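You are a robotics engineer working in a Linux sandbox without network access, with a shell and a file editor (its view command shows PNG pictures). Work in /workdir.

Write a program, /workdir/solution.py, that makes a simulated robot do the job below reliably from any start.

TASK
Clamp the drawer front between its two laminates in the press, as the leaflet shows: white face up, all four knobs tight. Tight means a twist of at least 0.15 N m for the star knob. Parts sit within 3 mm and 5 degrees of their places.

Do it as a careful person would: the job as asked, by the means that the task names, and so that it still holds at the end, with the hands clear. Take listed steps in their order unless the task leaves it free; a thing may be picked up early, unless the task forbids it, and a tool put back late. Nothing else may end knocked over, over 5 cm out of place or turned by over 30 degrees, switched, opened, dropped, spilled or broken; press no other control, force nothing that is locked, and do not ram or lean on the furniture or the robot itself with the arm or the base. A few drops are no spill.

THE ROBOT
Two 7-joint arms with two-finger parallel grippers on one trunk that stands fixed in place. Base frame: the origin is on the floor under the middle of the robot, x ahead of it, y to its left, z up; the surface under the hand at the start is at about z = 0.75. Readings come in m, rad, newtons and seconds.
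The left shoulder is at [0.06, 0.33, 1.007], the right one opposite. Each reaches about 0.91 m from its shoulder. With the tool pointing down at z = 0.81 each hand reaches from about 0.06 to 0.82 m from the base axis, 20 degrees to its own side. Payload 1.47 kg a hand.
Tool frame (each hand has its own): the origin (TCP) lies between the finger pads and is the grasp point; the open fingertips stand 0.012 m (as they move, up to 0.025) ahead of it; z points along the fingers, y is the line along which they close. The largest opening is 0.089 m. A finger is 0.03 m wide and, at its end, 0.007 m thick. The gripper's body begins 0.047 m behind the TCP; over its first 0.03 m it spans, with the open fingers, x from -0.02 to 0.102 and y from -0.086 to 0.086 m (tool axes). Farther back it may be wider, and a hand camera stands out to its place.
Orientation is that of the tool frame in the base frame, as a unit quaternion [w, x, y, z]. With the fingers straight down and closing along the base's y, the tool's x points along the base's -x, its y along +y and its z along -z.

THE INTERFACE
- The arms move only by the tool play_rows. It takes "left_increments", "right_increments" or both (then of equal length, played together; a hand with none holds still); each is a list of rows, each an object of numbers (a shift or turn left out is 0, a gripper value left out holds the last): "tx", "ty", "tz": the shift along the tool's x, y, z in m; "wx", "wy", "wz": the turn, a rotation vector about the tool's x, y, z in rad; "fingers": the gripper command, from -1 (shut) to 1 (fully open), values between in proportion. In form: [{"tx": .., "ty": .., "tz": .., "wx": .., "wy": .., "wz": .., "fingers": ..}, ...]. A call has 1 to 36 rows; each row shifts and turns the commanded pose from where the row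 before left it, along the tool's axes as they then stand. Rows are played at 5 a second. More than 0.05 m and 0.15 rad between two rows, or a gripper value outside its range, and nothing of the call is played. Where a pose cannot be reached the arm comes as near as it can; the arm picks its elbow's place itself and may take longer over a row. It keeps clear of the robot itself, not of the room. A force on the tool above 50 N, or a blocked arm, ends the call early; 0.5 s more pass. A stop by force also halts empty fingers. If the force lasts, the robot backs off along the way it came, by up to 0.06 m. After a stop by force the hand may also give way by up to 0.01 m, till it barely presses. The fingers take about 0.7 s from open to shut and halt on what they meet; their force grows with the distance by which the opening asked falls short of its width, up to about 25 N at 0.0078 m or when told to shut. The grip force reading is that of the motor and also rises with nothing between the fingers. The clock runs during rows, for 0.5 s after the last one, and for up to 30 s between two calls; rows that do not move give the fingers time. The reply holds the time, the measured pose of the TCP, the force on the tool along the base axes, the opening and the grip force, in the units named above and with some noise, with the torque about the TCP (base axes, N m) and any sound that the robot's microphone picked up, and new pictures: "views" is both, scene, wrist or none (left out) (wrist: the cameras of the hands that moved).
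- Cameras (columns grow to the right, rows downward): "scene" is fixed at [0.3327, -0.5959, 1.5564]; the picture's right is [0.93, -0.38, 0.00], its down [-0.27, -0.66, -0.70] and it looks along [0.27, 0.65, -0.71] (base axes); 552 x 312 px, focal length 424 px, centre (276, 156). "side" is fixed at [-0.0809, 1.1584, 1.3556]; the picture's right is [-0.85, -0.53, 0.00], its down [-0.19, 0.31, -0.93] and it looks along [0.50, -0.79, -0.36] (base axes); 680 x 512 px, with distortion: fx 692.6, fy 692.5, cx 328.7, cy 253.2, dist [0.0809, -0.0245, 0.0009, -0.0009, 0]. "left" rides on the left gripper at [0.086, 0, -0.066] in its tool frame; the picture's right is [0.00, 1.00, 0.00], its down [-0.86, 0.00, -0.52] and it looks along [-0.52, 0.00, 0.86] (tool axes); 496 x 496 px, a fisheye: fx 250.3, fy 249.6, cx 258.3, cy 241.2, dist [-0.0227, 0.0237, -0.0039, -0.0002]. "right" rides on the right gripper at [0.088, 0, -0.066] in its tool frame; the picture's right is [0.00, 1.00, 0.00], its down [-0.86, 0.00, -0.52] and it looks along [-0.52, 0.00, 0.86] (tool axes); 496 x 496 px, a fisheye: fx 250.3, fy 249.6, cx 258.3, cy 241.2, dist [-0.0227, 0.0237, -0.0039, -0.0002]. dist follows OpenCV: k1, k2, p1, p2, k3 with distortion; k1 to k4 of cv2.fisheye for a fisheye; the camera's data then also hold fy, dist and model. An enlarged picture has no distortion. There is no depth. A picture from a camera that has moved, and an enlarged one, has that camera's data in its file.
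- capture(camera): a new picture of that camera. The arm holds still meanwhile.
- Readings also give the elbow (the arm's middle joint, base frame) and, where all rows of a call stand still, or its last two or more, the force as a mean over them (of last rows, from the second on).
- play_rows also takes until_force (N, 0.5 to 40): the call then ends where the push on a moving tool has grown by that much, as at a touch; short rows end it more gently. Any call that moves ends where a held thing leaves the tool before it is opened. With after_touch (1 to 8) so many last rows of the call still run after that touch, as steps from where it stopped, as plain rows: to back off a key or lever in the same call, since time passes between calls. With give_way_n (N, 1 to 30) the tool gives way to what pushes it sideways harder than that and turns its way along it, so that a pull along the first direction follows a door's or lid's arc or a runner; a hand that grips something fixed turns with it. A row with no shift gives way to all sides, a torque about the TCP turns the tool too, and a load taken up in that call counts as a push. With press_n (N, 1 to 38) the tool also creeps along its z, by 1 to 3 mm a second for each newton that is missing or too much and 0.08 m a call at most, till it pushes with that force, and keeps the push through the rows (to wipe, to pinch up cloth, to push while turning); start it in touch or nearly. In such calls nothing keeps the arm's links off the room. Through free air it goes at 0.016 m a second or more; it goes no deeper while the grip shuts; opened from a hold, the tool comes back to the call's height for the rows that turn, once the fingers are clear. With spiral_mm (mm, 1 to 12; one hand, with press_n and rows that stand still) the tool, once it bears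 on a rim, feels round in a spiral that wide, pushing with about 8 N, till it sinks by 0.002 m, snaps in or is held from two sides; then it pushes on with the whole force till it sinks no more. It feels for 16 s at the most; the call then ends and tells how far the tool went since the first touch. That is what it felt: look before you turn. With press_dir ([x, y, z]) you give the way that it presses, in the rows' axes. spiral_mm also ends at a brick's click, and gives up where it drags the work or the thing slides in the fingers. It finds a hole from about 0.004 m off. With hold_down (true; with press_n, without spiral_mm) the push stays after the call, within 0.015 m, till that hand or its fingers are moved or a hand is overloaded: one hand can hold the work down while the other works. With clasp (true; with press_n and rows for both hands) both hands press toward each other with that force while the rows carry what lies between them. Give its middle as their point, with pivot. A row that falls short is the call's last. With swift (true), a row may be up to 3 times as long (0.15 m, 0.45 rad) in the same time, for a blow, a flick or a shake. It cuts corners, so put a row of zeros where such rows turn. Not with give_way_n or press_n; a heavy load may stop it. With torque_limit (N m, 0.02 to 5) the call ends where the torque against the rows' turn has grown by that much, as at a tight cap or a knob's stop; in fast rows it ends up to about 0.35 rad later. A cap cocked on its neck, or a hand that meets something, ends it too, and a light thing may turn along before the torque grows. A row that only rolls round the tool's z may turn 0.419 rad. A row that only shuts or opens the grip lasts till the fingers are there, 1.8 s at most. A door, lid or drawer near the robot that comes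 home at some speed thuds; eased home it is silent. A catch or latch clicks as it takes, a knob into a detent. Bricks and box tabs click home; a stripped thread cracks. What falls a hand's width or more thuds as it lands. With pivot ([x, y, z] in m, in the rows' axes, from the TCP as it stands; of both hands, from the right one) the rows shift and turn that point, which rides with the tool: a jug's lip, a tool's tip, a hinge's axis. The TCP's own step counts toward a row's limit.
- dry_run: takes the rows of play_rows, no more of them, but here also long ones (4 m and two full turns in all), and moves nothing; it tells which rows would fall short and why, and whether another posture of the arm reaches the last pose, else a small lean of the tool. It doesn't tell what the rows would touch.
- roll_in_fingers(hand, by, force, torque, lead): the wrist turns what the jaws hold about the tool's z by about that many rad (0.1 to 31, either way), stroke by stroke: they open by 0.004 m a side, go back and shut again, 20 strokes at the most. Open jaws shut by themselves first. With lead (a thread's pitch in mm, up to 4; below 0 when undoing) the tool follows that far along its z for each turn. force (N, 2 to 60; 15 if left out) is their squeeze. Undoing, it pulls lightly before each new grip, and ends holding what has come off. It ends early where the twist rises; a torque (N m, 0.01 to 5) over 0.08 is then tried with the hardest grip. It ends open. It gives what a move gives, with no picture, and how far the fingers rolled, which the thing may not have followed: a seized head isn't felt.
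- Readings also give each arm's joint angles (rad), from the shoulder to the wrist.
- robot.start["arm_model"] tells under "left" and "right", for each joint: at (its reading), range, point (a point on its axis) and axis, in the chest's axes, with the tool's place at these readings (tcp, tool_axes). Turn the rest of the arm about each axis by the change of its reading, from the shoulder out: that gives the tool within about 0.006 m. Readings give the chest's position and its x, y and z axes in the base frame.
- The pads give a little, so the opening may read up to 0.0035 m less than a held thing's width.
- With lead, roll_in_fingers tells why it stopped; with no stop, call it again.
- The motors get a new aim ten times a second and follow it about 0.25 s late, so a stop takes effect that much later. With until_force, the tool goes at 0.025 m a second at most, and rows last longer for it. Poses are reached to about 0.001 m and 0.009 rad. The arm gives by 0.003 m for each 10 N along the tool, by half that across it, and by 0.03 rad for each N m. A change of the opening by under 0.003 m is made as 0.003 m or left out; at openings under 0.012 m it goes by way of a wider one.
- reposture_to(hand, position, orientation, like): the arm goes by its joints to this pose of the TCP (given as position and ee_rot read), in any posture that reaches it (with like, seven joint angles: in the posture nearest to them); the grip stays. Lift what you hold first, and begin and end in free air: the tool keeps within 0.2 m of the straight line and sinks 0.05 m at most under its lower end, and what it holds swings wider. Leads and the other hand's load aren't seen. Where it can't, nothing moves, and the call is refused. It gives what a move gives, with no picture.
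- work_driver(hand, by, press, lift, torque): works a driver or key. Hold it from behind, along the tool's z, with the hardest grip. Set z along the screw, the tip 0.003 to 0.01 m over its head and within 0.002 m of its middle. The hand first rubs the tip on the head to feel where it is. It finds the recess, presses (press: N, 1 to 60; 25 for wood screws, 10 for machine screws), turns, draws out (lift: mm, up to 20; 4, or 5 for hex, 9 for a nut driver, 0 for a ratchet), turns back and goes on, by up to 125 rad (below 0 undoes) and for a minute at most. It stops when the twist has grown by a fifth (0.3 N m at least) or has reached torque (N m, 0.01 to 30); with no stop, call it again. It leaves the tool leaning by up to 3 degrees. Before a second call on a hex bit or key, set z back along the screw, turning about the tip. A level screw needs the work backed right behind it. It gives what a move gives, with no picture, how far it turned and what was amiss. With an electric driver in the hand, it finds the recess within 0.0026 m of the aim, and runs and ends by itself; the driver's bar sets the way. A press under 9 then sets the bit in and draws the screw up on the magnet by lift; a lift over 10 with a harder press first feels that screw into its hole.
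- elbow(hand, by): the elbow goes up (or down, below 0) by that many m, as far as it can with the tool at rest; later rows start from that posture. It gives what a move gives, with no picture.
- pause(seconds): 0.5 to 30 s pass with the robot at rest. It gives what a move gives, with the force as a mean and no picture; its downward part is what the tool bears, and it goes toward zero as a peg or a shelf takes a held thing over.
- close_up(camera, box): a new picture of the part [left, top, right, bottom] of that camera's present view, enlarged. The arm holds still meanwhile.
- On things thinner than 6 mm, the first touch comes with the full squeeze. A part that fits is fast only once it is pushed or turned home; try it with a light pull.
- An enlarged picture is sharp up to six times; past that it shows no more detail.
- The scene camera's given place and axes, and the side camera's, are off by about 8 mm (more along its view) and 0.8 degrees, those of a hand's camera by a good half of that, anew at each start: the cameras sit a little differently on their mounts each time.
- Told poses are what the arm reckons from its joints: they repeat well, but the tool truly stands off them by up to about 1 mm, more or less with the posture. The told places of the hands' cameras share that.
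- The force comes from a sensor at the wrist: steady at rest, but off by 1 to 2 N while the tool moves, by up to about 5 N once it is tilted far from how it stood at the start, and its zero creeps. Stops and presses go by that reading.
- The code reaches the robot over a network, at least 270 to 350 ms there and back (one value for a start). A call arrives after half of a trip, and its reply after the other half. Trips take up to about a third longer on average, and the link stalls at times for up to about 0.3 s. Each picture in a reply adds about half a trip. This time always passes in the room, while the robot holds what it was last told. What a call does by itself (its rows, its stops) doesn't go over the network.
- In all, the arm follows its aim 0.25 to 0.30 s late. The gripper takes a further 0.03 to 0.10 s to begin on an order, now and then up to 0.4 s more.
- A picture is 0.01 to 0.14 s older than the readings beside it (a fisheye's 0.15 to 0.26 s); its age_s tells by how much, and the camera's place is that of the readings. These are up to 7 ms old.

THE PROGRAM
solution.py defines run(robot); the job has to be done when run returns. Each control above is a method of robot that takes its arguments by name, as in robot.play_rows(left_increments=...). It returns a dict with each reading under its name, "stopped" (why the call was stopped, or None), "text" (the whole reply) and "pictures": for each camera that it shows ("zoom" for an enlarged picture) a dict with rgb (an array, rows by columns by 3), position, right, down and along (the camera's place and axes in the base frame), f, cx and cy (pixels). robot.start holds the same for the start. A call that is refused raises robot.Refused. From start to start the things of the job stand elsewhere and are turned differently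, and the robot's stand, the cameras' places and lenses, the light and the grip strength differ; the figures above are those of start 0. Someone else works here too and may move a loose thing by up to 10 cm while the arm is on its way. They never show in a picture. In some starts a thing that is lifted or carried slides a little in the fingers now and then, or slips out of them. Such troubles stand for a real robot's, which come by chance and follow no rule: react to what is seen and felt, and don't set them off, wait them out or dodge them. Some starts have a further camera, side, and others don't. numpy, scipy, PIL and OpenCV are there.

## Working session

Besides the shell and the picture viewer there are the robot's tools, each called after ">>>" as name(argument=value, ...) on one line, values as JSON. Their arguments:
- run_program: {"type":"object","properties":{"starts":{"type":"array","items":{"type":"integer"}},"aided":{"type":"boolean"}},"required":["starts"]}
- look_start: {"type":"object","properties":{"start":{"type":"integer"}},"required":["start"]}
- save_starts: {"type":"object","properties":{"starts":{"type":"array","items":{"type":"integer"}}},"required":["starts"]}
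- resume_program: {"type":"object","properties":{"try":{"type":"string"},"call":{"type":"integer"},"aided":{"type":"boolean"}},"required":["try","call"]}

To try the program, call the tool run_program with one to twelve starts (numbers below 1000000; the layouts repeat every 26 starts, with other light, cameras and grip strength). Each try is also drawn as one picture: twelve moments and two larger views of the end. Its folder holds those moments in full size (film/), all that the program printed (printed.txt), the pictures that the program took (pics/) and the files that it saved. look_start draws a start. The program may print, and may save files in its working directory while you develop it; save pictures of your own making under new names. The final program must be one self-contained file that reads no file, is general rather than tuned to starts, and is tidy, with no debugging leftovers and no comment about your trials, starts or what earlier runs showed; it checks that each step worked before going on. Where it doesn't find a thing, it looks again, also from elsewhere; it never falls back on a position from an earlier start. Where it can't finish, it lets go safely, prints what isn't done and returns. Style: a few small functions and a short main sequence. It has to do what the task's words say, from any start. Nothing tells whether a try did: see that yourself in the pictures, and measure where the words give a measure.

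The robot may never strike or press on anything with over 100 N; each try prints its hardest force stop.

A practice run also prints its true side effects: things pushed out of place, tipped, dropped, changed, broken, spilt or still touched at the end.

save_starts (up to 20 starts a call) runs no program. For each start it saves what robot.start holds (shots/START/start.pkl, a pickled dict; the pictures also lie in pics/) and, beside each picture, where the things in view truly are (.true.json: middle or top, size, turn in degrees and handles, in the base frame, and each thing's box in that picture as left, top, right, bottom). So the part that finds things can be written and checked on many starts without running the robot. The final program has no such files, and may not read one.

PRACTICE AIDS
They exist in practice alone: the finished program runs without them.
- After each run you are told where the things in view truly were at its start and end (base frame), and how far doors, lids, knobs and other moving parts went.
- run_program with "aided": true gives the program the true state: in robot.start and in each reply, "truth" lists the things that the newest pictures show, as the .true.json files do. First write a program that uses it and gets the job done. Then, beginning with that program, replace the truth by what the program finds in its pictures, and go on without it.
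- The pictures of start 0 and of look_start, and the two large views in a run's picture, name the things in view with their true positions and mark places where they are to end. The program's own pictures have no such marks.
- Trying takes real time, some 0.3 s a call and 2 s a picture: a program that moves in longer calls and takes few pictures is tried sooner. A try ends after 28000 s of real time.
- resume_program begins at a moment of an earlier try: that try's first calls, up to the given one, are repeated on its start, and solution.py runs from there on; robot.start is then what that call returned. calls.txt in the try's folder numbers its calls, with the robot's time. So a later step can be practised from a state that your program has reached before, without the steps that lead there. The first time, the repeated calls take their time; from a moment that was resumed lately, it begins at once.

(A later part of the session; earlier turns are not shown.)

>>> run_program(starts=[100,101,102,103,110,112,116,119,120,121,123,124])

```text
start 100: the program ran to its end; ended at 1280 s after 595 calls; force stops 0; side effects: none; picture: runs/033_start100/film.png
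truly, at the start (base frame, m): brown backing laminate middle [0.605, 0.325, 0.779], turned 0.0 degrees; plywood drawer front middle [0.605, 0.411, 0.785], turned 0.0 degrees; white face laminate middle [0.605, 0.497, 0.779], turned 0.0 degrees; red pressing block middle [0.605, 0.005, 0.787], turned 0.0 degrees; clamping bar middle [0.605, -0.067, 0.777], turned 0.0 degrees; clamping bar middle [0.58, -0.185, 0.777], turned 74.0 degrees; steel spacer middle [0.431, -0.199, 0.755], turned 121.0 degrees; steel spacer middle [0.804, -0.075, 0.773], turned 138.0 degrees; steel spacer middle [0.725, -0.154, 0.773], turned -85.0 degrees; steel spacer middle [0.784, -0.147, 0.773], turned -164.0 degrees; star knob middle [0.725, 0.27, 0.779], turned -90.0 degrees; star knob middle [0.72, 0.185, 0.779], turned -162.0 degrees; star knob middle [0.725, 0.13, 0.779], turned -90.0 degrees; star knob middle [0.725, 0.06, 0.779], turned -90.0 degrees; laminate chip middle [0.39, -0.115, 0.751], turned -30.0 degrees; laminate press middle [0.595, 0.165, 0.823], turned -90.0 degrees
truly, at the end (base frame, m): brown backing laminate middle [0.596, 0.165, 0.8], turned -90.0 degrees; plywood drawer front middle [0.596, 0.164, 0.808], turned -90.0 degrees; white face laminate middle [0.595, 0.164, 0.816], turned -90.0 degrees; red pressing block middle [0.596, 0.164, 0.826], turned -90.0 degrees; clamping bar middle [0.594, 0.12, 0.844], turned 0.0 degrees; clamping bar middle [0.595, 0.209, 0.843], turned 179.0 degrees; steel spacer middle [0.644, 0.209, 0.857], turned 142.0 degrees; steel spacer middle [0.642, 0.119, 0.858], turned 114.0 degrees; steel spacer middle [0.548, 0.119, 0.857], turned -57.0 degrees; steel spacer middle [0.548, 0.209, 0.857], turned -134.0 degrees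; star knob middle [0.643, 0.119, 0.874], turned 82.0 degrees; star knob middle [0.644, 0.209, 0.873], turned -27.0 degrees; star knob middle [0.548, 0.21, 0.873], turned -158.0 degrees; star knob middle [0.547, 0.12, 0.873], turned 101.0 degrees; used sanding disc middle [0.535, 0.655, 0.851], turned -90.0 degrees; grinder pad middle [0.535, 0.655, 0.844], turned to 0.0 degrees (shut 0.0, open 360.0)
truly, parts that move: grinder pad turns from 0 (shut) to 360 (open) degrees: 0 at the start, 0 to 0 on the way, 0 at the end
The press is loaded and all four knobs are tight.
real 2005

start 101: the program ran to its end; ended at 1295 s after 565 calls; force stops 0; side effects: none; picture: runs/033_start101/film.png
truly, at the start (base frame, m): brown backing laminate middle [0.605, 0.225, 0.779], turned 0.0 degrees; plywood drawer front middle [0.605, 0.311, 0.785], turned 0.0 degrees; white face laminate middle [0.605, 0.397, 0.779], turned 0.0 degrees; red pressing block middle [0.605, -0.095, 0.787], turned 0.0 degrees; clamping bar middle [0.645, -0.162, 0.777], turned -11.0 degrees; clamping bar middle [0.605, -0.221, 0.777], turned 0.0 degrees; steel spacer middle [0.485, -0.252, 0.773], turned -54.0 degrees; steel spacer middle [0.582, -0.3, 0.773], turned -98.0 degrees; steel spacer middle [0.708, -0.263, 0.773], turned 179.0 degrees; steel spacer middle [0.777, -0.233, 0.773], turned 133.0 degrees; star knob middle [0.725, 0.17, 0.779], turned -90.0 degrees; star knob middle [0.725, 0.1, 0.779], turned -90.0 degrees; star knob middle [0.725, 0.03, 0.779], turned -90.0 degrees; star knob middle [0.725, -0.04, 0.779], turned -90.0 degrees; laminate chip middle [0.39, -0.215, 0.751], turned -30.0 degrees; laminate press middle [0.595, 0.065, 0.823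], turned -90.0 degrees
truly, at the end (base frame, m): brown backing laminate middle [0.595, 0.065, 0.8], turned -90.0 degrees; plywood drawer front middle [0.595, 0.064, 0.808], turned -90.0 degrees; white face laminate middle [0.595, 0.065, 0.816], turned -90.0 degrees; red pressing block middle [0.595, 0.065, 0.826], turned 90.0 degrees; clamping bar middle [0.595, 0.109, 0.844], turned 1.0 degrees; clamping bar middle [0.595, 0.019, 0.844], turned 0.0 degrees; steel spacer middle [0.643, 0.02, 0.858], turned -36.0 degrees; steel spacer middle [0.643, 0.109, 0.858], turned -82.0 degrees; steel spacer middle [0.547, 0.019, 0.858], turned -175.0 degrees; steel spacer middle [0.547, 0.109, 0.858], turned 156.0 degrees; star knob middle [0.643, 0.019, 0.874], turned -89.0 degrees; star knob middle [0.547, 0.02, 0.874], turned 138.0 degrees; star knob middle [0.547, 0.11, 0.874], turned -161.0 degrees; star knob middle [0.643, 0.109, 0.874], turned -151.0 degrees; used sanding disc middle [0.535, 0.555, 0.851], turned -90.0 degrees; grinder pad middle [0.535, 0.555, 0.844], turned to 0.0 degrees (shut 0.0, open 360.0)
truly, parts that move: grinder pad turns from 0 (shut) to 360 (open) degrees: 0 at the start, 0 to 0 on the way, 0 at the end
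The press is loaded and all four knobs are tight.
real 2216

start 102: the program ran to its end; ended at 541 s after 247 calls; force stops 0; side effects: none; picture: runs/033_start102/film.png
truly, at the start (base frame, m): brown backing laminate middle [0.605, 0.375, 0.779], turned 0.0 degrees; plywood drawer front middle [0.605, 0.461, 0.785], turned 0.0 degrees; white face laminate middle [0.605, 0.547, 0.779], turned 0.0 degrees; red pressing block middle [0.605, 0.055, 0.787], turned 0.0 degrees; clamping bar middle [0.605, -0.017, 0.777], turned 0.0 degrees; clamping bar middle [0.8, -0.058, 0.777], turned 4.0 degrees; steel spacer middle [0.502, -0.181, 0.755], turned 39.0 degrees; steel spacer middle [0.75, -0.156, 0.773], turned -55.0 degrees; steel spacer middle [0.708, -0.103, 0.773], turned -135.0 degrees; steel spacer middle [0.758, -0.109, 0.773], turned 152.0 degrees; star knob middle [0.725, 0.32, 0.779], turned -90.0 degrees; star knob middle [0.725, 0.25, 0.779], turned -90.0 degrees; star knob middle [0.725, 0.18, 0.779], turned -90.0 degrees; star knob middle [0.725, 0.11, 0.779], turned -90.0 degrees; laminate chip middle [0.39, -0.065, 0.751], turned -30.0 degrees; laminate press middle [0.595, 0.215, 0.823], turned -90.0 degrees
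truly, at the end (base frame, m): brown backing laminate middle [0.595, 0.215, 0.801], turned -90.0 degrees; plywood drawer front middle [0.596, 0.215, 0.809], turned -90.0 degrees; white face laminate middle [0.595, 0.215, 0.817], turned -90.0 degrees; red pressing block middle [0.595, 0.215, 0.827], turned -90.0 degrees; clamping bar middle [0.595, 0.26, 0.845], turned 0.0 degrees; clamping bar middle [0.594, 0.171, 0.845], turned 0.0 degrees; steel spacer middle [0.643, 0.26, 0.859], turned 112.0 degrees; steel spacer middle [0.75, -0.156, 0.773], turned -55.0 degrees; steel spacer middle [0.547, 0.26, 0.859], turned -112.0 degrees; steel spacer middle [0.548, 0.17, 0.859], turned -179.0 degrees; star knob middle [0.725, 0.32, 0.779], turned -90.0 degrees; star knob middle [0.725, 0.25, 0.779], turned -90.0 degrees; star knob middle [0.725, 0.18, 0.779], turned -90.0 degrees; star knob middle [0.725, 0.11, 0.779], turned -90.0 degrees; used sanding disc middle [0.535, 0.705, 0.851], turned -90.0 degrees; grinder pad middle [0.535, 0.705, 0.844], turned to 0.0 degrees (shut 0.0, open 360.0)
truly, parts that move: grinder pad turns from 0 (shut) to 360 (open) degrees: 0 at the start, 0 to 0 on the way, 0 at the end
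Trying again: the fingers met something on their way to the bar.
Stopped: no spacer can be taken. Still to do: fit a spacer, fit a knob, fit a knob, fit a knob, fit a knob, tighten the knobs.
real 876

start 103: the program ran to its end; ended at 1820 s after 593 calls; force stops 0; side effects: none; picture: runs/033_start103/film.png
truly, at the start (base frame, m): brown backing laminate middle [0.605, 0.275, 0.779], turned 0.0 degrees; plywood drawer front middle [0.605, 0.361, 0.785], turned 0.0 degrees; white face laminate middle [0.605, 0.447, 0.779], turned 0.0 degrees; red pressing block middle [0.605, -0.045, 0.787], turned 0.0 degrees; clamping bar middle [0.605, -0.117, 0.777], turned 0.0 degrees; clamping bar middle [0.759, -0.223, 0.777], turned 108.0 degrees; steel spacer middle [0.425, -0.163, 0.755], turned 158.0 degrees; steel spacer middle [0.615, -0.224, 0.773], turned -125.0 degrees; steel spacer middle [0.693, -0.176, 0.773], turned 149.0 degrees; steel spacer middle [0.721, -0.125, 0.773], turned 38.0 degrees; star knob middle [0.725, 0.22, 0.779], turned -90.0 degrees; star knob middle [0.725, 0.15, 0.779], turned -90.0 degrees; star knob middle [0.725, 0.08, 0.779], turned -90.0 degrees; star knob middle [0.725, 0.01, 0.779], turned -90.0 degrees; laminate chip middle [0.39, -0.165, 0.751], turned -30.0 degrees; laminate press middle [0.595, 0.115, 0.823], turned -90.0 degrees
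truly, at the end (base frame, m): brown backing laminate middle [0.595, 0.115, 0.801], turned -90.0 degrees; plywood drawer front middle [0.596, 0.116, 0.809], turned -90.0 degrees; white face laminate middle [0.615, 0.501, 0.765], turned 0.0 degrees; red pressing block middle [0.605, -0.045, 0.787], turned 0.0 degrees; clamping bar middle [0.605, -0.117, 0.777], turned 0.0 degrees; clamping bar middle [0.759, -0.223, 0.777], turned 108.0 degrees; steel spacer middle [0.425, -0.163, 0.755], turned 158.0 degrees; steel spacer middle [0.615, -0.224, 0.773], turned -125.0 degrees; steel spacer middle [0.693, -0.176, 0.773], turned 149.0 degrees; steel spacer middle [0.721, -0.125, 0.773], turned 38.0 degrees; star knob middle [0.725, 0.22, 0.779], turned -90.0 degrees; star knob middle [0.725, 0.15, 0.779], turned -90.0 degrees; star knob middle [0.725, 0.08, 0.779], turned -90.0 degrees; star knob middle [0.725, 0.01, 0.779], turned -90.0 degrees; used sanding disc middle [0.535, 0.605, 0.851], turned -90.0 degrees; grinder pad middle [0.535, 0.605, 0.844], turned to 0.0 degrees (shut 0.0, open 360.0)
truly, parts that move: grinder pad turns from 0 (shut) to 360 (open) degrees: 0 at the start, 0 to 0 on the way, 0 at the end
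Trying again: the brown laminate isn't where it was seen.
Trying again: the fingers didn't get the brown laminate.
Trying again: the drawer front isn't where it was seen.
Trying again: the white laminate isn't where it was seen.
Trying again: the fingers didn't get the white laminate.
Trying again: the fingers didn't get the white laminate.
Trying again: the fingers didn't get the white laminate.
Trying again: the fingers didn't get the white laminate.
Trying again: the fingers didn't get the white laminate.
Trying again: the fingers didn't get the white laminate.
Trying again: the white laminate isn't fitted yet.
Trying again: the white laminate isn't fitted yet.
Trying again: the white laminate isn't fitted yet.
Stopped: a step failed time and again. Still to do: fit a white laminate, fit a red block, fit a bar, fit a bar, fit a spacer, fit a spacer, fit a spacer, fit a spacer, fit a knob, fit a knob, fit a knob, fit a knob, tighten the knobs.
real 3348

start 110: the program ran to its end; ended at 1420 s after 638 calls; force stops 0; side effects: none; picture: runs/033_start110/film.png
truly, at the start (base frame, m): brown backing laminate middle [0.605, 0.275, 0.779], turned 0.0 degrees; plywood drawer front middle [0.605, 0.361, 0.785], turned 0.0 degrees; white face laminate middle [0.605, 0.447, 0.779], turned 0.0 degrees; red pressing block middle [0.605, -0.045, 0.787], turned 0.0 degrees; clamping bar middle [0.605, -0.117, 0.777], turned 0.0 degrees; clamping bar middle [0.605, -0.171, 0.777], turned 0.0 degrees; steel spacer middle [0.54, -0.27, 0.755], turned -36.0 degrees; steel spacer middle [0.739, -0.273, 0.76], turned -9.0 degrees; steel spacer middle [0.68, -0.23, 0.773], turned 111.0 degrees; steel spacer middle [0.788, -0.225, 0.773], turned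 -13.0 degrees; star knob middle [0.725, 0.22, 0.779], turned -90.0 degrees; star knob middle [0.725, 0.15, 0.779], turned -90.0 degrees; star knob middle [0.725, 0.08, 0.779], turned -90.0 degrees; star knob middle [0.714, 0.023, 0.779], turned 2.0 degrees; laminate press middle [0.595, 0.115, 0.823], turned -90.0 degrees; laminate chip middle [0.39, -0.165, 0.751], turned -30.0 degrees
truly, at the end (base frame, m): brown backing laminate middle [0.595, 0.115, 0.8], turned -90.0 degrees; plywood drawer front middle [0.596, 0.114, 0.808], turned -90.0 degrees; white face laminate middle [0.596, 0.114, 0.816], turned -90.0 degrees; red pressing block middle [0.596, 0.115, 0.826], turned -90.0 degrees; clamping bar middle [0.595, 0.07, 0.844], turned -1.0 degrees; clamping bar middle [0.595, 0.161, 0.844], turned 0.0 degrees; steel spacer middle [0.547, 0.161, 0.858], turned -129.0 degrees; steel spacer middle [0.642, 0.069, 0.858], turned -52.0 degrees; steel spacer middle [0.644, 0.159, 0.858], turned 143.0 degrees; steel spacer middle [0.548, 0.07, 0.858], turned 23.0 degrees; star knob middle [0.643, 0.07, 0.874], turned -112.0 degrees; star knob middle [0.643, 0.16, 0.874], turned 27.0 degrees; star knob middle [0.547, 0.16, 0.874], turned -20.0 degrees; star knob middle [0.547, 0.07, 0.874], turned -124.0 degrees; used sanding disc middle [0.535, 0.605, 0.851], turned -90.0 degrees; grinder pad middle [0.535, 0.605, 0.844], turned to 0.0 degrees (shut 0.0, open 360.0)
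truly, parts that move: grinder pad turns from 0 (shut) to 360 (open) degrees: 0 at the start, 0 to 0 on the way, 0 at the end
Trying again: the right arm was stopped: stopped in row 4 (right hand): the held thing left the tool; the commanded pose is now the measured one.
Trying again: the spacer isn't where it was seen.
The press is loaded and all four knobs are tight.
real 2392

start 112: the program ran to its end; ended at 1622 s after 683 calls; force stops 0; side effects: none; picture: runs/033_start112/film.png
truly, at the start (base frame, m): brown backing laminate middle [0.605, 0.275, 0.779], turned 0.0 degrees; plywood drawer front middle [0.605, 0.361, 0.785], turned 0.0 degrees; white face laminate middle [0.605, 0.447, 0.779], turned 0.0 degrees; red pressing block middle [0.605, -0.045, 0.787], turned 0.0 degrees; clamping bar middle [0.605, -0.117, 0.777], turned 0.0 degrees; clamping bar middle [0.605, -0.171, 0.777], turned 0.0 degrees; steel spacer middle [0.572, -0.276, 0.76], turned 178.0 degrees; steel spacer middle [0.715, -0.217, 0.773], turned 28.0 degrees; steel spacer middle [0.715, -0.156, 0.773], turned 123.0 degrees; steel spacer middle [0.654, -0.274, 0.76], turned -11.0 degrees; star knob middle [0.725, 0.22, 0.779], turned -90.0 degrees; star knob middle [0.725, 0.15, 0.779], turned -90.0 degrees; star knob middle [0.725, 0.08, 0.779], turned -90.0 degrees; star knob middle [0.725, 0.01, 0.779], turned -90.0 degrees; laminate chip middle [0.39, -0.165, 0.751], turned -30.0 degrees; laminate press middle [0.595, 0.115, 0.823], turned -90.0 degrees
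truly, at the end (base frame, m): brown backing laminate middle [0.595, 0.115, 0.8], turned -90.0 degrees; plywood drawer front middle [0.595, 0.115, 0.808], turned -90.0 degrees; white face laminate middle [0.595, 0.114, 0.816], turned -90.0 degrees; red pressing block middle [0.595, 0.114, 0.826], turned -90.0 degrees; clamping bar middle [0.594, 0.07, 0.844], turned -1.0 degrees; clamping bar middle [0.595, 0.159, 0.844], turned 0.0 degrees; steel spacer middle [0.642, 0.069, 0.858], turned -98.0 degrees; steel spacer middle [0.547, 0.069, 0.858], turned 67.0 degrees; steel spacer middle [0.547, 0.16, 0.858], turned 157.0 degrees; steel spacer middle [0.643, 0.159, 0.858], turned 113.0 degrees; star knob middle [0.643, 0.069, 0.874], turned -73.0 degrees; star knob middle [0.643, 0.159, 0.874], turned 81.0 degrees; star knob middle [0.547, 0.16, 0.874], turned -135.0 degrees; star knob middle [0.547, 0.07, 0.874], turned -158.0 degrees; used sanding disc middle [0.535, 0.605, 0.851], turned -90.0 degrees; grinder pad middle [0.535, 0.605, 0.844], turned to 0.0 degrees (shut 0.0, open 360.0)
truly, parts that move: grinder pad turns from 0 (shut) to 360 (open) degrees: 0 at the start, 0 to 0 on the way, 0 at the end
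Trying again: the knob needs another grasp.
The press is loaded and all four knobs are tight.
real 2921

start 116: the program ran to its end; ended at 1289 s after 600 calls; force stops 0; side effects: none; picture: runs/033_start116/film.png
truly, at the start (base frame, m): brown backing laminate middle [0.605, 0.375, 0.779], turned 0.0 degrees; plywood drawer front middle [0.605, 0.461, 0.785], turned 0.0 degrees; white face laminate middle [0.605, 0.547, 0.779], turned 0.0 degrees; red pressing block middle [0.605, 0.055, 0.787], turned 0.0 degrees; clamping bar middle [0.605, -0.017, 0.777], turned 0.0 degrees; clamping bar middle [0.661, -0.088, 0.777], turned 6.0 degrees; steel spacer middle [0.516, -0.08, 0.773], turned 95.0 degrees; steel spacer middle [0.752, -0.068, 0.773], turned -151.0 degrees; steel spacer middle [0.621, -0.19, 0.755], turned -36.0 degrees; steel spacer middle [0.797, -0.078, 0.773], turned -44.0 degrees; star knob middle [0.725, 0.32, 0.779], turned -90.0 degrees; star knob middle [0.725, 0.25, 0.779], turned -90.0 degrees; star knob middle [0.725, 0.18, 0.779], turned -90.0 degrees; star knob middle [0.725, 0.11, 0.779], turned -90.0 degrees; laminate chip middle [0.39, -0.065, 0.751], turned -30.0 degrees; laminate press middle [0.595, 0.215, 0.823], turned -90.0 degrees
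truly, at the end (base frame, m): brown backing laminate middle [0.596, 0.215, 0.8], turned -90.0 degrees; plywood drawer front middle [0.596, 0.215, 0.808], turned -90.0 degrees; white face laminate middle [0.596, 0.215, 0.816], turned -90.0 degrees; red pressing block middle [0.595, 0.214, 0.826], turned -90.0 degrees; clamping bar middle [0.595, 0.169, 0.844], turned 0.0 degrees; clamping bar middle [0.595, 0.259, 0.844], turned -1.0 degrees; steel spacer middle [0.643, 0.169, 0.858], turned 129.0 degrees; steel spacer middle [0.548, 0.17, 0.858], turned -120.0 degrees; steel spacer middle [0.643, 0.259, 0.858], turned 37.0 degrees; steel spacer middle [0.547, 0.26, 0.858], turned -16.0 degrees; star knob middle [0.643, 0.169, 0.874], turned 111.0 degrees; star knob middle [0.643, 0.259, 0.874], turned 135.0 degrees; star knob middle [0.547, 0.17, 0.874], turned -87.0 degrees; star knob middle [0.547, 0.26, 0.874], turned 149.0 degrees; used sanding disc middle [0.535, 0.705, 0.851], turned -90.0 degrees; grinder pad middle [0.535, 0.705, 0.844], turned to 0.0 degrees (shut 0.0, open 360.0)
truly, parts that move: grinder pad turns from 0 (shut) to 360 (open) degrees: 0 at the start, 0 to 0 on the way, 0 at the end
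The press is loaded and all four knobs are tight.
real 2020

start 119: the program ran to its end; ended at 1249 s after 561 calls; force stops 0; side effects: none; picture: runs/033_start119/film.png
truly, at the start (base frame, m): brown backing laminate middle [0.605, 0.275, 0.779], turned 0.0 degrees; plywood drawer front middle [0.605, 0.361, 0.785], turned 0.0 degrees; white face laminate middle [0.605, 0.447, 0.779], turned 0.0 degrees; red pressing block middle [0.605, -0.045, 0.787], turned 0.0 degrees; clamping bar middle [0.605, -0.117, 0.777], turned 0.0 degrees; clamping bar middle [0.605, -0.171, 0.777], turned 0.0 degrees; steel spacer middle [0.447, -0.19, 0.755], turned 21.0 degrees; steel spacer middle [0.58, -0.23, 0.773], turned -90.0 degrees; steel spacer middle [0.747, -0.213, 0.773], turned 77.0 degrees; steel spacer middle [0.711, -0.171, 0.773], turned -31.0 degrees; star knob middle [0.725, 0.22, 0.779], turned -90.0 degrees; star knob middle [0.725, 0.15, 0.779], turned -90.0 degrees; star knob middle [0.725, 0.08, 0.779], turned -90.0 degrees; star knob middle [0.725, 0.01, 0.779], turned -90.0 degrees; laminate chip middle [0.39, -0.165, 0.751], turned -30.0 degrees; laminate press middle [0.595, 0.115, 0.823], turned -90.0 degrees
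truly, at the end (base frame, m): brown backing laminate middle [0.595, 0.115, 0.8], turned -90.0 degrees; plywood drawer front middle [0.595, 0.114, 0.808], turned -90.0 degrees; white face laminate middle [0.594, 0.115, 0.816], turned -90.0 degrees; red pressing block middle [0.595, 0.115, 0.826], turned -90.0 degrees; clamping bar middle [0.594, 0.069, 0.844], turned -1.0 degrees; clamping bar middle [0.595, 0.161, 0.844], turned 0.0 degrees; steel spacer middle [0.642, 0.07, 0.858], turned -8.0 degrees; steel spacer middle [0.643, 0.159, 0.858], turned -61.0 degrees; steel spacer middle [0.547, 0.16, 0.858], turned 112.0 degrees; steel spacer middle [0.547, 0.069, 0.858], turned -1.0 degrees; star knob middle [0.643, 0.07, 0.874], turned -79.0 degrees; star knob middle [0.643, 0.16, 0.874], turned -94.0 degrees; star knob middle [0.547, 0.07, 0.874], turned 144.0 degrees; star knob middle [0.547, 0.16, 0.874], turned -131.0 degrees; used sanding disc middle [0.535, 0.605, 0.851], turned -90.0 degrees; grinder pad middle [0.535, 0.605, 0.844], turned to 0.0 degrees (shut 0.0, open 360.0)
truly, parts that move: grinder pad turns from 0 (shut) to 360 (open) degrees: 0 at the start, 0 to 0 on the way, 0 at the end
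The press is loaded and all four knobs are tight.
real 2078

start 120: the program ran to its end; ended at 1541 s after 459 calls; force stops 0; side effects: lp spacer0 on the floor; picture: runs/033_start120/film.png
truly, at the start (base frame, m): brown backing laminate middle [0.605, 0.275, 0.779], turned 0.0 degrees; plywood drawer front middle [0.605, 0.361, 0.785], turned 0.0 degrees; white face laminate middle [0.605, 0.447, 0.779], turned 0.0 degrees; red pressing block middle [0.605, -0.045, 0.787], turned 0.0 degrees; clamping bar middle [0.605, -0.117, 0.777], turned 0.0 degrees; clamping bar middle [0.7, -0.169, 0.777], turned 16.0 degrees; steel spacer middle [0.56, -0.285, 0.755], turned -77.0 degrees; steel spacer middle [0.574, -0.175, 0.773], turned 133.0 degrees; steel spacer middle [0.738, -0.253, 0.773], turned 106.0 degrees; steel spacer middle [0.779, -0.255, 0.773], turned -112.0 degrees; star knob middle [0.725, 0.22, 0.779], turned -90.0 degrees; star knob middle [0.725, 0.15, 0.779], turned -90.0 degrees; star knob middle [0.725, 0.08, 0.779], turned -90.0 degrees; star knob middle [0.725, 0.01, 0.779], turned -90.0 degrees; laminate press middle [0.595, 0.115, 0.823], turned -90.0 degrees; laminate chip middle [0.39, -0.165, 0.751], turned -30.0 degrees
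truly, at the end (base frame, m): brown backing laminate middle [0.596, 0.114, 0.801], turned -90.0 degrees; plywood drawer front middle [0.596, 0.114, 0.809], turned -90.0 degrees; white face laminate middle [0.596, 0.114, 0.817], turned -90.0 degrees; red pressing block middle [0.596, 0.115, 0.827], turned -90.0 degrees; clamping bar middle [0.596, 0.07, 0.845], turned 0.0 degrees; clamping bar middle [0.596, 0.159, 0.845], turned 0.0 degrees; steel spacer middle [1.375, -0.872, 0.005], turned 175.0 degrees; steel spacer middle [0.548, 0.069, 0.859], turned 158.0 degrees; steel spacer middle [0.548, 0.159, 0.859], turned 157.0 degrees; steel spacer middle [0.779, -0.255, 0.773], turned -111.0 degrees; star knob middle [0.725, 0.22, 0.779], turned -90.0 degrees; star knob middle [0.725, 0.15, 0.779], turned -90.0 degrees; star knob middle [0.725, 0.08, 0.779], turned -90.0 degrees; star knob middle [0.725, 0.01, 0.779], turned -90.0 degrees; used sanding disc middle [0.535, 0.605, 0.851], turned -90.0 degrees; grinder pad middle [0.535, 0.605, 0.844], turned to 0.0 degrees (shut 0.0, open 360.0)
truly, parts that move: grinder pad turns from 0 (shut) to 360 (open) degrees: 0 at the start, 0 to 0 on the way, 0 at the end
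Trying again: the right arm was stopped: stopped in row 5 (right hand): the held thing left the tool; the commanded pose is now the measured one.
Stopped: no spacer can be taken. Still to do: fit a spacer, fit a spacer, fit a knob, fit a knob, fit a knob, fit a knob, tighten the knobs.
real 2812

start 121: the program ran to its end; ended at 1804 s after 722 calls; force stops 0; side effects: none; picture: runs/033_start121/film.png
truly, at the start (base frame, m): brown backing laminate middle [0.605, 0.175, 0.779], turned 0.0 degrees; plywood drawer front middle [0.605, 0.261, 0.785], turned 0.0 degrees; white face laminate middle [0.605, 0.347, 0.779], turned 0.0 degrees; red pressing block middle [0.605, -0.145, 0.787], turned 0.0 degrees; clamping bar middle [0.674, -0.208, 0.777], turned 6.0 degrees; clamping bar middle [0.605, -0.271, 0.777], turned 0.0 degrees; steel spacer middle [0.46, -0.278, 0.76], turned -73.0 degrees; steel spacer middle [0.623, -0.342, 0.773], turned -177.0 degrees; steel spacer middle [0.712, -0.254, 0.773], turned 80.0 degrees; steel spacer middle [0.768, -0.23, 0.773], turned 132.0 degrees; star knob middle [0.725, 0.12, 0.779], turned -90.0 degrees; star knob middle [0.725, 0.05, 0.779], turned -90.0 degrees; star knob middle [0.725, -0.02, 0.779], turned -90.0 degrees; star knob middle [0.725, -0.09, 0.779], turned -90.0 degrees; laminate chip middle [0.39, -0.265, 0.751], turned -30.0 degrees; laminate press middle [0.595, 0.015, 0.823], turned -90.0 degrees
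truly, at the end (base frame, m): brown backing laminate middle [0.595, 0.014, 0.8], turned -90.0 degrees; plywood drawer front middle [0.595, 0.014, 0.808], turned -90.0 degrees; white face laminate middle [0.595, 0.014, 0.816], turned -90.0 degrees; red pressing block middle [0.595, 0.014, 0.826], turned 90.0 degrees; clamping bar middle [0.594, -0.03, 0.844], turned 0.0 degrees; clamping bar middle [0.595, 0.06, 0.844], turned 0.0 degrees; steel spacer middle [0.642, -0.031, 0.858], turned -37.0 degrees; steel spacer middle [0.644, 0.06, 0.858], turned -128.0 degrees; steel spacer middle [0.547, -0.03, 0.858], turned 97.0 degrees; steel spacer middle [0.547, 0.06, 0.858], turned -167.0 degrees; star knob middle [0.643, 0.06, 0.874], turned -131.0 degrees; star knob middle [0.547, -0.03, 0.874], turned 166.0 degrees; star knob middle [0.547, 0.06, 0.874], turned -117.0 degrees; star knob middle [0.643, -0.03, 0.874], turned -94.0 degrees; used sanding disc middle [0.535, 0.505, 0.851], turned -90.0 degrees; grinder pad middle [0.535, 0.505, 0.844], turned to 0.0 degrees (shut 0.0, open 360.0)
truly, parts that move: grinder pad turns from 0 (shut) to 360 (open) degrees: 0 at the start, 0 to 0 on the way, 0 at the end
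Trying again: the fingers didn't get the spacer.
The press is loaded and all four knobs are tight.
real 3150

start 123: the program ran to its end; ended at 1677 s after 781 calls; force stops 0; side effects: none; picture: runs/033_start123/film.png
truly, at the start (base frame, m): brown backing laminate middle [0.605, 0.275, 0.779], turned 0.0 degrees; plywood drawer front middle [0.605, 0.361, 0.785], turned 0.0 degrees; white face laminate middle [0.605, 0.447, 0.779], turned 0.0 degrees; red pressing block middle [0.605, -0.045, 0.787], turned 0.0 degrees; clamping bar middle [0.605, -0.117, 0.777], turned 0.0 degrees; clamping bar middle [0.631, -0.175, 0.777], turned -3.0 degrees; steel spacer middle [0.446, -0.184, 0.755], turned 12.0 degrees; steel spacer middle [0.775, -0.237, 0.773], turned 107.0 degrees; steel spacer middle [0.728, -0.124, 0.773], turned -136.0 degrees; steel spacer middle [0.784, -0.148, 0.773], turned -140.0 degrees; star knob middle [0.725, 0.22, 0.779], turned -90.0 degrees; star knob middle [0.725, 0.15, 0.779], turned -90.0 degrees; star knob middle [0.725, 0.08, 0.779], turned -90.0 degrees; star knob middle [0.725, 0.01, 0.779], turned -90.0 degrees; laminate press middle [0.595, 0.115, 0.823], turned -90.0 degrees; laminate chip middle [0.39, -0.165, 0.751], turned -30.0 degrees
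truly, at the end (base frame, m): brown backing laminate middle [0.595, 0.114, 0.8], turned -90.0 degrees; plywood drawer front middle [0.595, 0.115, 0.808], turned -90.0 degrees; white face laminate middle [0.595, 0.115, 0.816], turned -90.0 degrees; red pressing block middle [0.596, 0.115, 0.826], turned -90.0 degrees; clamping bar middle [0.595, 0.069, 0.844], turned 0.0 degrees; clamping bar middle [0.594, 0.16, 0.844], turned 0.0 degrees; steel spacer middle [0.642, 0.069, 0.858], turned 83.0 degrees; steel spacer middle [0.643, 0.16, 0.858], turned 157.0 degrees; steel spacer middle [0.547, 0.07, 0.858], turned -138.0 degrees; steel spacer middle [0.546, 0.16, 0.858], turned -114.0 degrees; star knob middle [0.643, 0.069, 0.874], turned -64.0 degrees; star knob middle [0.643, 0.159, 0.874], turned 11.0 degrees; star knob middle [0.547, 0.07, 0.874], turned 151.0 degrees; star knob middle [0.547, 0.16, 0.874], turned -142.0 degrees; used sanding disc middle [0.535, 0.605, 0.851], turned -90.0 degrees; grinder pad middle [0.535, 0.605, 0.844], turned to 0.0 degrees (shut 0.0, open 360.0)
truly, parts that move: grinder pad turns from 0 (shut) to 360 (open) degrees: 0 at the start, 0 to 0 on the way, 0 at the end
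Trying again: the left arm was stopped: stopped in row 4 (left hand): the held thing left the tool; the commanded pose is now the measured one.
Trying again: the fingers didn't get the bar.
Trying again: the right arm was stopped: stopped in row 7 (right hand): the held thing left the tool; the commanded pose is now the measured one.
Trying again: the left arm was stopped: stopped in row 6 (left hand): the held thing left the tool; the commanded pose is now the measured one.
Stopped: the knobs don't all hold their twist. Still to do: tighten the knobs.
real 2669

start 124: the program ran to its end; ended at 1350 s after 631 calls; force stops 0; side effects: none; picture: runs/033_start124/film.png
truly, at the start (base frame, m): brown backing laminate middle [0.605, 0.275, 0.779], turned 0.0 degrees; plywood drawer front middle [0.605, 0.361, 0.785], turned 0.0 degrees; white face laminate middle [0.605, 0.447, 0.779], turned 0.0 degrees; red pressing block middle [0.605, -0.045, 0.787], turned 0.0 degrees; clamping bar middle [0.605, -0.117, 0.777], turned 0.0 degrees; clamping bar middle [0.782, -0.227, 0.777], turned 131.0 degrees; steel spacer middle [0.486, -0.249, 0.773], turned 27.0 degrees; steel spacer middle [0.71, -0.131, 0.773], turned -71.0 degrees; steel spacer middle [0.604, -0.195, 0.773], turned 33.0 degrees; steel spacer middle [0.656, -0.213, 0.773], turned 32.0 degrees; star knob middle [0.725, 0.22, 0.779], turned -90.0 degrees; star knob middle [0.725, 0.15, 0.779], turned -90.0 degrees; star knob middle [0.725, 0.08, 0.779], turned -90.0 degrees; star knob middle [0.725, 0.01, 0.779], turned -90.0 degrees; laminate chip middle [0.39, -0.165, 0.751], turned -30.0 degrees; laminate press middle [0.595, 0.115, 0.823], turned -90.0 degrees
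truly, at the end (base frame, m): brown backing laminate middle [0.595, 0.114, 0.8], turned -91.0 degrees; plywood drawer front middle [0.595, 0.114, 0.808], turned -90.0 degrees; white face laminate middle [0.595, 0.114, 0.816], turned -90.0 degrees; red pressing block middle [0.595, 0.114, 0.826], turned -90.0 degrees; clamping bar middle [0.595, 0.069, 0.844], turned 0.0 degrees; clamping bar middle [0.595, 0.16, 0.844], turned 180.0 degrees; steel spacer middle [0.642, 0.069, 0.858], turned 49.0 degrees; steel spacer middle [0.547, 0.159, 0.858], turned -24.0 degrees; steel spacer middle [0.643, 0.159, 0.858], turned 51.0 degrees; steel spacer middle [0.547, 0.069, 0.858], turned 68.0 degrees; star knob middle [0.643, 0.069, 0.874], turned -144.0 degrees; star knob middle [0.643, 0.159, 0.874], turned -170.0 degrees; star knob middle [0.547, 0.16, 0.873], turned 118.0 degrees; star knob middle [0.547, 0.07, 0.874], turned 131.0 degrees; used sanding disc middle [0.535, 0.605, 0.851], turned -90.0 degrees; grinder pad middle [0.535, 0.605, 0.844], turned to 0.0 degrees (shut 0.0, open 360.0)
truly, parts that move: grinder pad turns from 0 (shut) to 360 (open) degrees: 0 at the start, 0 to 0 on the way, 0 at the end
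Trying again: the right arm was stopped: stopped in row 6 (right hand): the held thing left the tool; the commanded pose is now the measured one.
The press is loaded and all four knobs are tight.
real 2152
```

```bash
cd /workdir; for s in 102 120; do echo "=== $s"; grep -n 'KNOWN spacer\|KNOWN bar\|PLAN\|SLIDE\|SETDOWN\|PRINT\|!!\|search' runs/033_start$s/log.txt | cut -c1-240 | tail -42; done
```

```text
=== 102
16:KNOWN bar (0.6051 -0.0173 0.7680 y-0.0 p0.0 r0.0) 0.86
17:KNOWN bar (0.8005 -0.0574 0.7680 y4.6 p0.0 r0.0) 0.82
25:KNOWN spacer (0.7516 -0.1566 0.7500 y-0.1 p0.0 r0.0) 0.95
26:KNOWN spacer (0.7587 -0.1088 0.7680 y-0.0 p0.0 r0.0) 0.94
27:KNOWN spacer (0.7084 -0.1035 0.7680 y0.4 p0.0 r0.0) 0.89
28:KNOWN spacer (0.5028 -0.1819 0.7500 y0.2 p0.0 r0.0) 0.63
30:PLAN t198 brown laminate [0.    0.    0.032] left (0.6061 0.3753 0.7780 y-0.1 p0.0 r0.0) tool (0.6061 0.3753 0.7968 y-0.1 p0.0 r180.0) direct True True [0.    0.    0.018]
41:PLAN t232 drawer front [0.     0.     0.0335] left (0.6059 0.4607 0.7780 y-0.0 p0.0 r0.0) tool (0.6059 0.4607 0.8028 y-0.0 p0.0 r180.0) direct True True [0.    0.    0.017]
51:PLAN t260 white laminate [0.     0.     0.0485] left (0.6060 0.5467 0.7780 y0.0 p0.0 r0.0) tool (0.6060 0.5467 0.7968 y0.0 p0.0 r180.0) direct True True [0.    0.    0.018]
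61:PLAN t292 red block [0.   0.   0.05] left (0.6049 0.0547 0.7780 y0.1 p0.0 r0.0) tool (0.6049 0.0547 0.8038 y0.1 p0.0 r180.0) direct True True [0.    0.    0.017]
71:PLAN t322 bar [0.    0.045 0.068] left (0.6051 -0.0173 0.7680 y-0.0 p0.0 r0.0) tool (0.6051 -0.0173 0.7970 y-0.0 p0.0 r180.0) direct True True [0.   0.   0.02]
75:PRINT Trying again: the fingers met something on their way to the bar.
76:   search hunt t342 v46 bar [ 0.605 -0.017  0.802] ['0.84(0.5683 0.0254 0.7680 y178.0 p0.0 r0.0)']
78:PLAN t355 bar [0.    0.045 0.068] left (0.5686 0.0252 0.7680 y178.0 p0.0 r0.0) tool (0.5756 0.0250 0.7970 y-2.0 p0.0 r180.0) direct True True [-0.007  0.     0.02 ]
88:PLAN t383 bar [ 0.    -0.045  0.068] right (0.8005 -0.0574 0.7680 y4.6 p0.0 r0.0) tool (0.7951 -0.0579 0.8012 y4.6 p-31.5 r180.0) direct True True [-0.008  0.     0.023]
99:PLAN t417 spacer [-0.048  0.045  0.086] right (0.7084 -0.1035 0.7680 y0.4 p0.0 r0.0) tool (0.7075 -0.1038 0.7983 y15.4 p-21.8 r180.0) direct True True [-0.009  0.     0.024]
109:PLAN t446 spacer [-0.048 -0.045  0.086] right (0.7587 -0.1088 0.7680 y-0.0 p0.0 r0.0) tool (0.7615 -0.1080 0.7970 y15.0 p-11.5 r180.0) direct True True [-0.008  0.     0.023]
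119:PLAN t479 spacer [0.048 0.045 0.086] left (0.5028 -0.1819 0.7500 y0.2 p0.0 r0.0) tool (0.5028 -0.1819 0.7765 y-89.8 p0.0 r180.0) direct True True [0.    0.    0.022]
128:   !! t532 left (0.6444 0.2597 0.8760 y0.5 p0.8 r-179.8) 0.0212 {'the left tool went since the first touch': [0.0009, 0.0, -0.0029]} None
132:NO PLAN spacer ['(0.7516 -0.1566 0.7500 y-0.1 p0.0 r0.0)']
133:SLIDE False t536 (0.7516 -0.1566 0.7500 y-0.1 p0.0 r0.0)  [ 0.7516 -0.1566  0.755 ]
134:PRINT Stopped: no spacer can be taken. Still to do: fit a spacer, fit a knob, fit a knob, fit a knob, fit a knob, tighten the knobs.
135:PRINT real 876
=== 120
105:   !! t417 right (0.5580 -0.2259 0.8238 y82.3 p-0.2 r-179.8) 0.0127 {'heard': 'thud'} stopped in row 5 (right hand): the held thing left the tool; the commanded pose is now the measured one
106:PRINT Trying again: the right arm was stopped: stopped in row 5 (right hand): the held thing left the tool; the commanded pose is now the measured one.
107:   !! t419 right (0.5579 -0.2256 0.8240 y82.3 p-0.2 r-179.8) 0.0328 {'heard': 'thud, thud, thud, thud'} None
108:   !! t420 right (0.5584 -0.2257 0.8790 y82.3 p-0.2 r-179.8) 0.0328 {'heard': 'thud'} None
109:   search hunt t426 v58 spacer [ 0.558 -0.226  0.824] ['0.93(0.5739 -0.1751 0.7680 y-0.1 p0.0 r0.0)']
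111:   search hunt t442 v61 spacer [ 0.558 -0.226  0.824] ['0.76(0.5734 -0.1756 0.7680 y-0.2 p0.7 r-2.5)']
112:   search hunt t478 v62 spacer [ 0.603 -0.255  0.768] ['0.78(0.5735 -0.1756 0.7680 y0.3 p0.0 r0.0)']
113:   search hunt t481 v63 spacer [ 0.483 -0.255  0.768] ['0.65(0.5731 -0.1748 0.7680 y0.4 p0.0 r0.0)']
115:   search hunt t488 v64 spacer [ 0.604 -0.105  0.768] ['0.86(0.5741 -0.1752 0.7680 y-0.3 p0.0 r0.0)']
116:   search hunt t491 v65 spacer [ 0.484 -0.105  0.768] ['0.79(0.5735 -0.1749 0.7680 y-0.6 p0.0 r0.0)']
118:   search hunt t498 v66 spacer [ 0.723 -0.256  0.768] ['0.84(0.5733 -0.1748 0.7680 y0.4 p0.0 r0.0)', '0.82(0.7787 -0.2548 0.7680 y-0.2 p0.0 r0.0)']
119:   search hunt t500 v67 spacer [ 0.724 -0.106  0.768] ['0.82(0.7823 -0.2654 0.7500 y0.2 p0.0 r0.0)']
121:   search hunt t511 v68 spacer [0.604 0.055 0.768] []
122:   search hunt t514 v69 spacer [0.484 0.055 0.768] []
124:   search hunt t521 v70 spacer [0.724 0.054 0.768] []
125:   search hunt t525 v71 spacer [0.605 0.235 0.768] []
126:   search hunt t528 v72 spacer [0.485 0.235 0.768] []
128:   search hunt t534 v73 spacer [0.725 0.234 0.768] []
129:   search hunt t537 v74 spacer [0.605 0.395 0.768] []
130:   search hunt t540 v75 spacer [0.485 0.395 0.768] []
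132:   search hunt t546 v76 spacer [0.725 0.394 0.768] []
135:   search hunt t569 v79 spacer [ 0.603 -0.255  0.768] ['0.75(0.5737 -0.1755 0.7679 y-0.0 p-0.1 r-2.4)']
136:   search hunt t617 v82 spacer [ 0.483 -0.255  0.768] ['0.77(0.5743 -0.1734 0.7676 y-115.7 p13.9 r-1.5)']
139:   search hunt t669 v85 spacer [ 0.604 -0.105  0.768] ['0.87(0.5739 -0.1755 0.7674 y1.1 p0.5 r0.6)']
140:   search hunt t716 v88 spacer [ 0.484 -0.105  0.768] ['0.77(0.5757 -0.1734 0.7698 y-162.3 p12.5 r-1.7)']
141:   search hunt t764 v91 spacer [ 0.723 -0.256  0.768] ['0.72(0.7790 -0.2542 0.7677 y-124.7 p10.9 r-3.0)']
142:   search hunt t812 v94 spacer [ 0.724 -0.106  0.768] ['0.64(0.7787 -0.2552 0.7684 y-59.9 p4.4 r1.5)']
144:   search hunt t865 v97 spacer [0.604 0.055 0.768] ['0.28(0.5518 -0.0077 0.7790 y-78.5 p86.8 r-177.4)', '0.28(0.6489 0.0300 0.8623 y-14.7 p85.6 r-15.6)']
148:   search hunt t944 v106 spacer [0.484 0.055 0.768] ['0.27(0.6009 0.0137 0.8202 y-87.2 p79.7 r3.0)']
150:   search hunt t1004 v112 spacer [0.724 0.054 0.768] ['0.27(0.8066 -0.0265 0.8212 y60.1 p89.0 r-22.7)']
153:   search hunt t1067 v118 spacer [0.605 0.235 0.768] ['0.27(0.6329 0.3078 0.8769 y-7.2 p87.1 r-7.5)', '0.25(0.5793 0.3077 0.8764 y177.7 p85.7 r0.1)', '0.25(0.6487 0.3551 0.7952 y168.7 p87.3 r166.1)']
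157:   search hunt t1160 v130 spacer [0.485 0.235 0.768] ['0.34(0.5506 0.3554 0.7957 y-0.1 p80.8 r-179.5)', '0.30(0.5166 0.2562 0.8827 y1.3 p82.6 r1.6)']
163:   search hunt t1244 v139 spacer [0.725 0.234 0.768] ['0.30(0.6815 0.3580 0.8806 y-176.4 p75.1 r-173.4)', '0.29(0.6904 0.3082 0.8753 y-176.4 p78.8 r1.7)', '0.26(0.6707 0.3553 0.7942 y179.3 p83.0 r0.9)']
168:   search hunt t1339 v151 spacer [0.605 0.395 0.768] []
169:   search hunt t1386 v154 spacer [0.485 0.395 0.768] []
171:   search hunt t1436 v157 spacer [0.725 0.394 0.768] ['0.25(0.6889 0.3724 0.8712 y-179.9 p84.2 r4.5)']
173:PLAN t1479 spacer [-0.048 -0.045  0.086] right (0.5741 -0.1755 0.7680 y-0.3 p0.0 r0.0) tool (0.5741 -0.1755 0.7945 y14.7 p0.0 r180.0) direct True True [-0.     0.     0.022]
182:   !! t1531 right (0.5474 0.0675 0.8777 y44.8 p-1.6 r179.9) 0.0203 {'the right tool went since the first touch': [-0.0004, -0.0031, -0.0007]} None
186:NO PLAN spacer ['(0.7825 -0.2557 0.7500 y-0.1 p0.0 r0.0)']
187:SLIDE False t1535 (0.7825 -0.2557 0.7500 y-0.1 p0.0 r0.0)  [ 0.7825 -0.2557  0.755 ]
188:PRINT Stopped: no spacer can be taken. Still to do: fit a spacer, fit a spacer, fit a knob, fit a knob, fit a knob, fit a knob, tighten the knobs.
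189:PRINT real 2812
```

```bash
cd /workdir && echo "=== 123"; grep -n 'TURN\|PRINT' runs/033_start123/log.txt | cut -c1-200; echo; for s in 100 110 121; do grep 'TURN' runs/033_start$s/log.txt | tail -n +9 | awk '{print $(NF-2),$(NF-1)}' | tr '\n' ';'; echo; done
```

```text
=== 123
45:PRINT Trying again: the left arm was stopped: stopped in row 4 (left hand): the held thing left the tool; the commanded pose is now the measured one.
94:PRINT Trying again: the fingers didn't get the bar.
124:PRINT Trying again: the right arm was stopped: stopped in row 7 (right hand): the held thing left the tool; the commanded pose is now the measured one.
153:PRINT Trying again: the left arm was stopped: stopped in row 6 (left hand): the held thing left the tool; the commanded pose is now the measured one.
226:TURN [-0.048   0.045   0.0953] (7, 0.39999999999999997, 0.15) [33.66  0.  ] t987
229:TURN [ 0.048  -0.045   0.0953] (7, 0.39999999999999997, 0.15) [33.65  0.  ] t1065
232:TURN [-0.048  -0.045   0.0953] (7, 0.39999999999999997, 0.15) [33.63  0.  ] t1144
235:TURN [0.048  0.045  0.0953] (7, 0.39999999999999997, 0.15) [33.63  0.  ] t1222
238:TURN [-0.048   0.045   0.0945] (3, 0.39999999999999997, 0.15) [4.21 0.06] t1242
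241:TURN [ 0.048  -0.045   0.0945] (3, 0.39999999999999997, 0.15) [4.02 0.04] t1267
244:TURN [-0.048  -0.045   0.0945] (3, 0.39999999999999997, 0.15) [4.22 0.18] t1290
247:TURN [0.048  0.045  0.0945] (3, 0.39999999999999997, 0.15) [4.39 0.11] t1318
250:TURN [-0.048   0.045   0.0945] (3, 0.08, 0.33) [0.91 0.11] t1345
253:TURN [ 0.048  -0.045   0.0945] (3, 0.08, 0.33) [0.31 0.4 ] t1366
256:TURN [-0.048  -0.045   0.0945] (3, 0.08, 0.33) [0.9  0.18] t1388
259:TURN [0.048  0.045  0.0945] (3, 0.08, 0.33) [0.29 0.3 ] t1406
262:TURN [-0.048   0.045   0.0945] (3, 0.08, 0.33) [0.14 0.55] t1421
265:TURN [ 0.048  -0.045   0.0945] (3, 0.08, 0.33) [0.2  0.65] t1436
268:TURN [-0.048  -0.045   0.0945] (3, 0.08, 0.33) [0.04 0.16] t1452
271:TURN [0.048  0.045  0.0945] (3, 0.08, 0.33) [0.06 0.14] t1467
274:TURN [-0.048   0.045   0.0945] (3, 0.08, 0.33) [0.1  0.54] t1486
277:TURN [ 0.048  -0.045   0.0945] (3, 0.08, 0.33) [0.19 0.63] t1502
280:TURN [-0.048  -0.045   0.0945] (3, 0.08, 0.33) [0.4 0.3] t1518
283:TURN [0.048  0.045  0.0945] (3, 0.08, 0.33) [0.19 0.1 ] t1538
286:TURN [-0.048   0.045   0.0945] (3, 0.08, 0.33) [0.1  0.56] t1556
289:TURN [ 0.048  -0.045   0.0945] (3, 0.08, 0.33) [0.03 0.16] t1575
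292:TURN [-0.048  -0.045   0.0945] (3, 0.08, 0.33) [0.04 0.57] t1590
295:TURN [0.048  0.045  0.0945] (3, 0.08, 0.33) [0.88 0.31] t1608
298:TURN [-0.048   0.045   0.0945] (3, 0.08, 0.33) [0.01 0.64] t1626
301:TURN [ 0.048  -0.045   0.0945] (3, 0.08, 0.33) [0.2  0.62] t1642
304:TURN [-0.048  -0.045   0.0945] (3, 0.08, 0.33) [0.05 0.57] t1659
307:TURN [0.048  0.045  0.0945] (3, 0.08, 0.33) [0.03 0.18] t1673
308:PRINT Stopped: the knobs don't all hold their twist. Still to do: tighten the knobs.
309:PRINT real 2669

[0.62 0.19];[0.89 0.43];[1.59 0.35];[1.14 0.29];[0.48 0.48];[0.09 0.28];[0.01 0.47];[0.22 0.27];
[0.08 0.44];[1.51 0.33];[2.39 0.22];[1.1 0.2];[0.08 0.36];[0.03 0.37];[0.06 0.26];[0.23 0.25];
[0.88 0.17];[0.79 0.37];[1.33 0.31];0.2 ];[0.12 0.42];[0.02 0.72];[0.2 0.38];[0.2 0.23];
```

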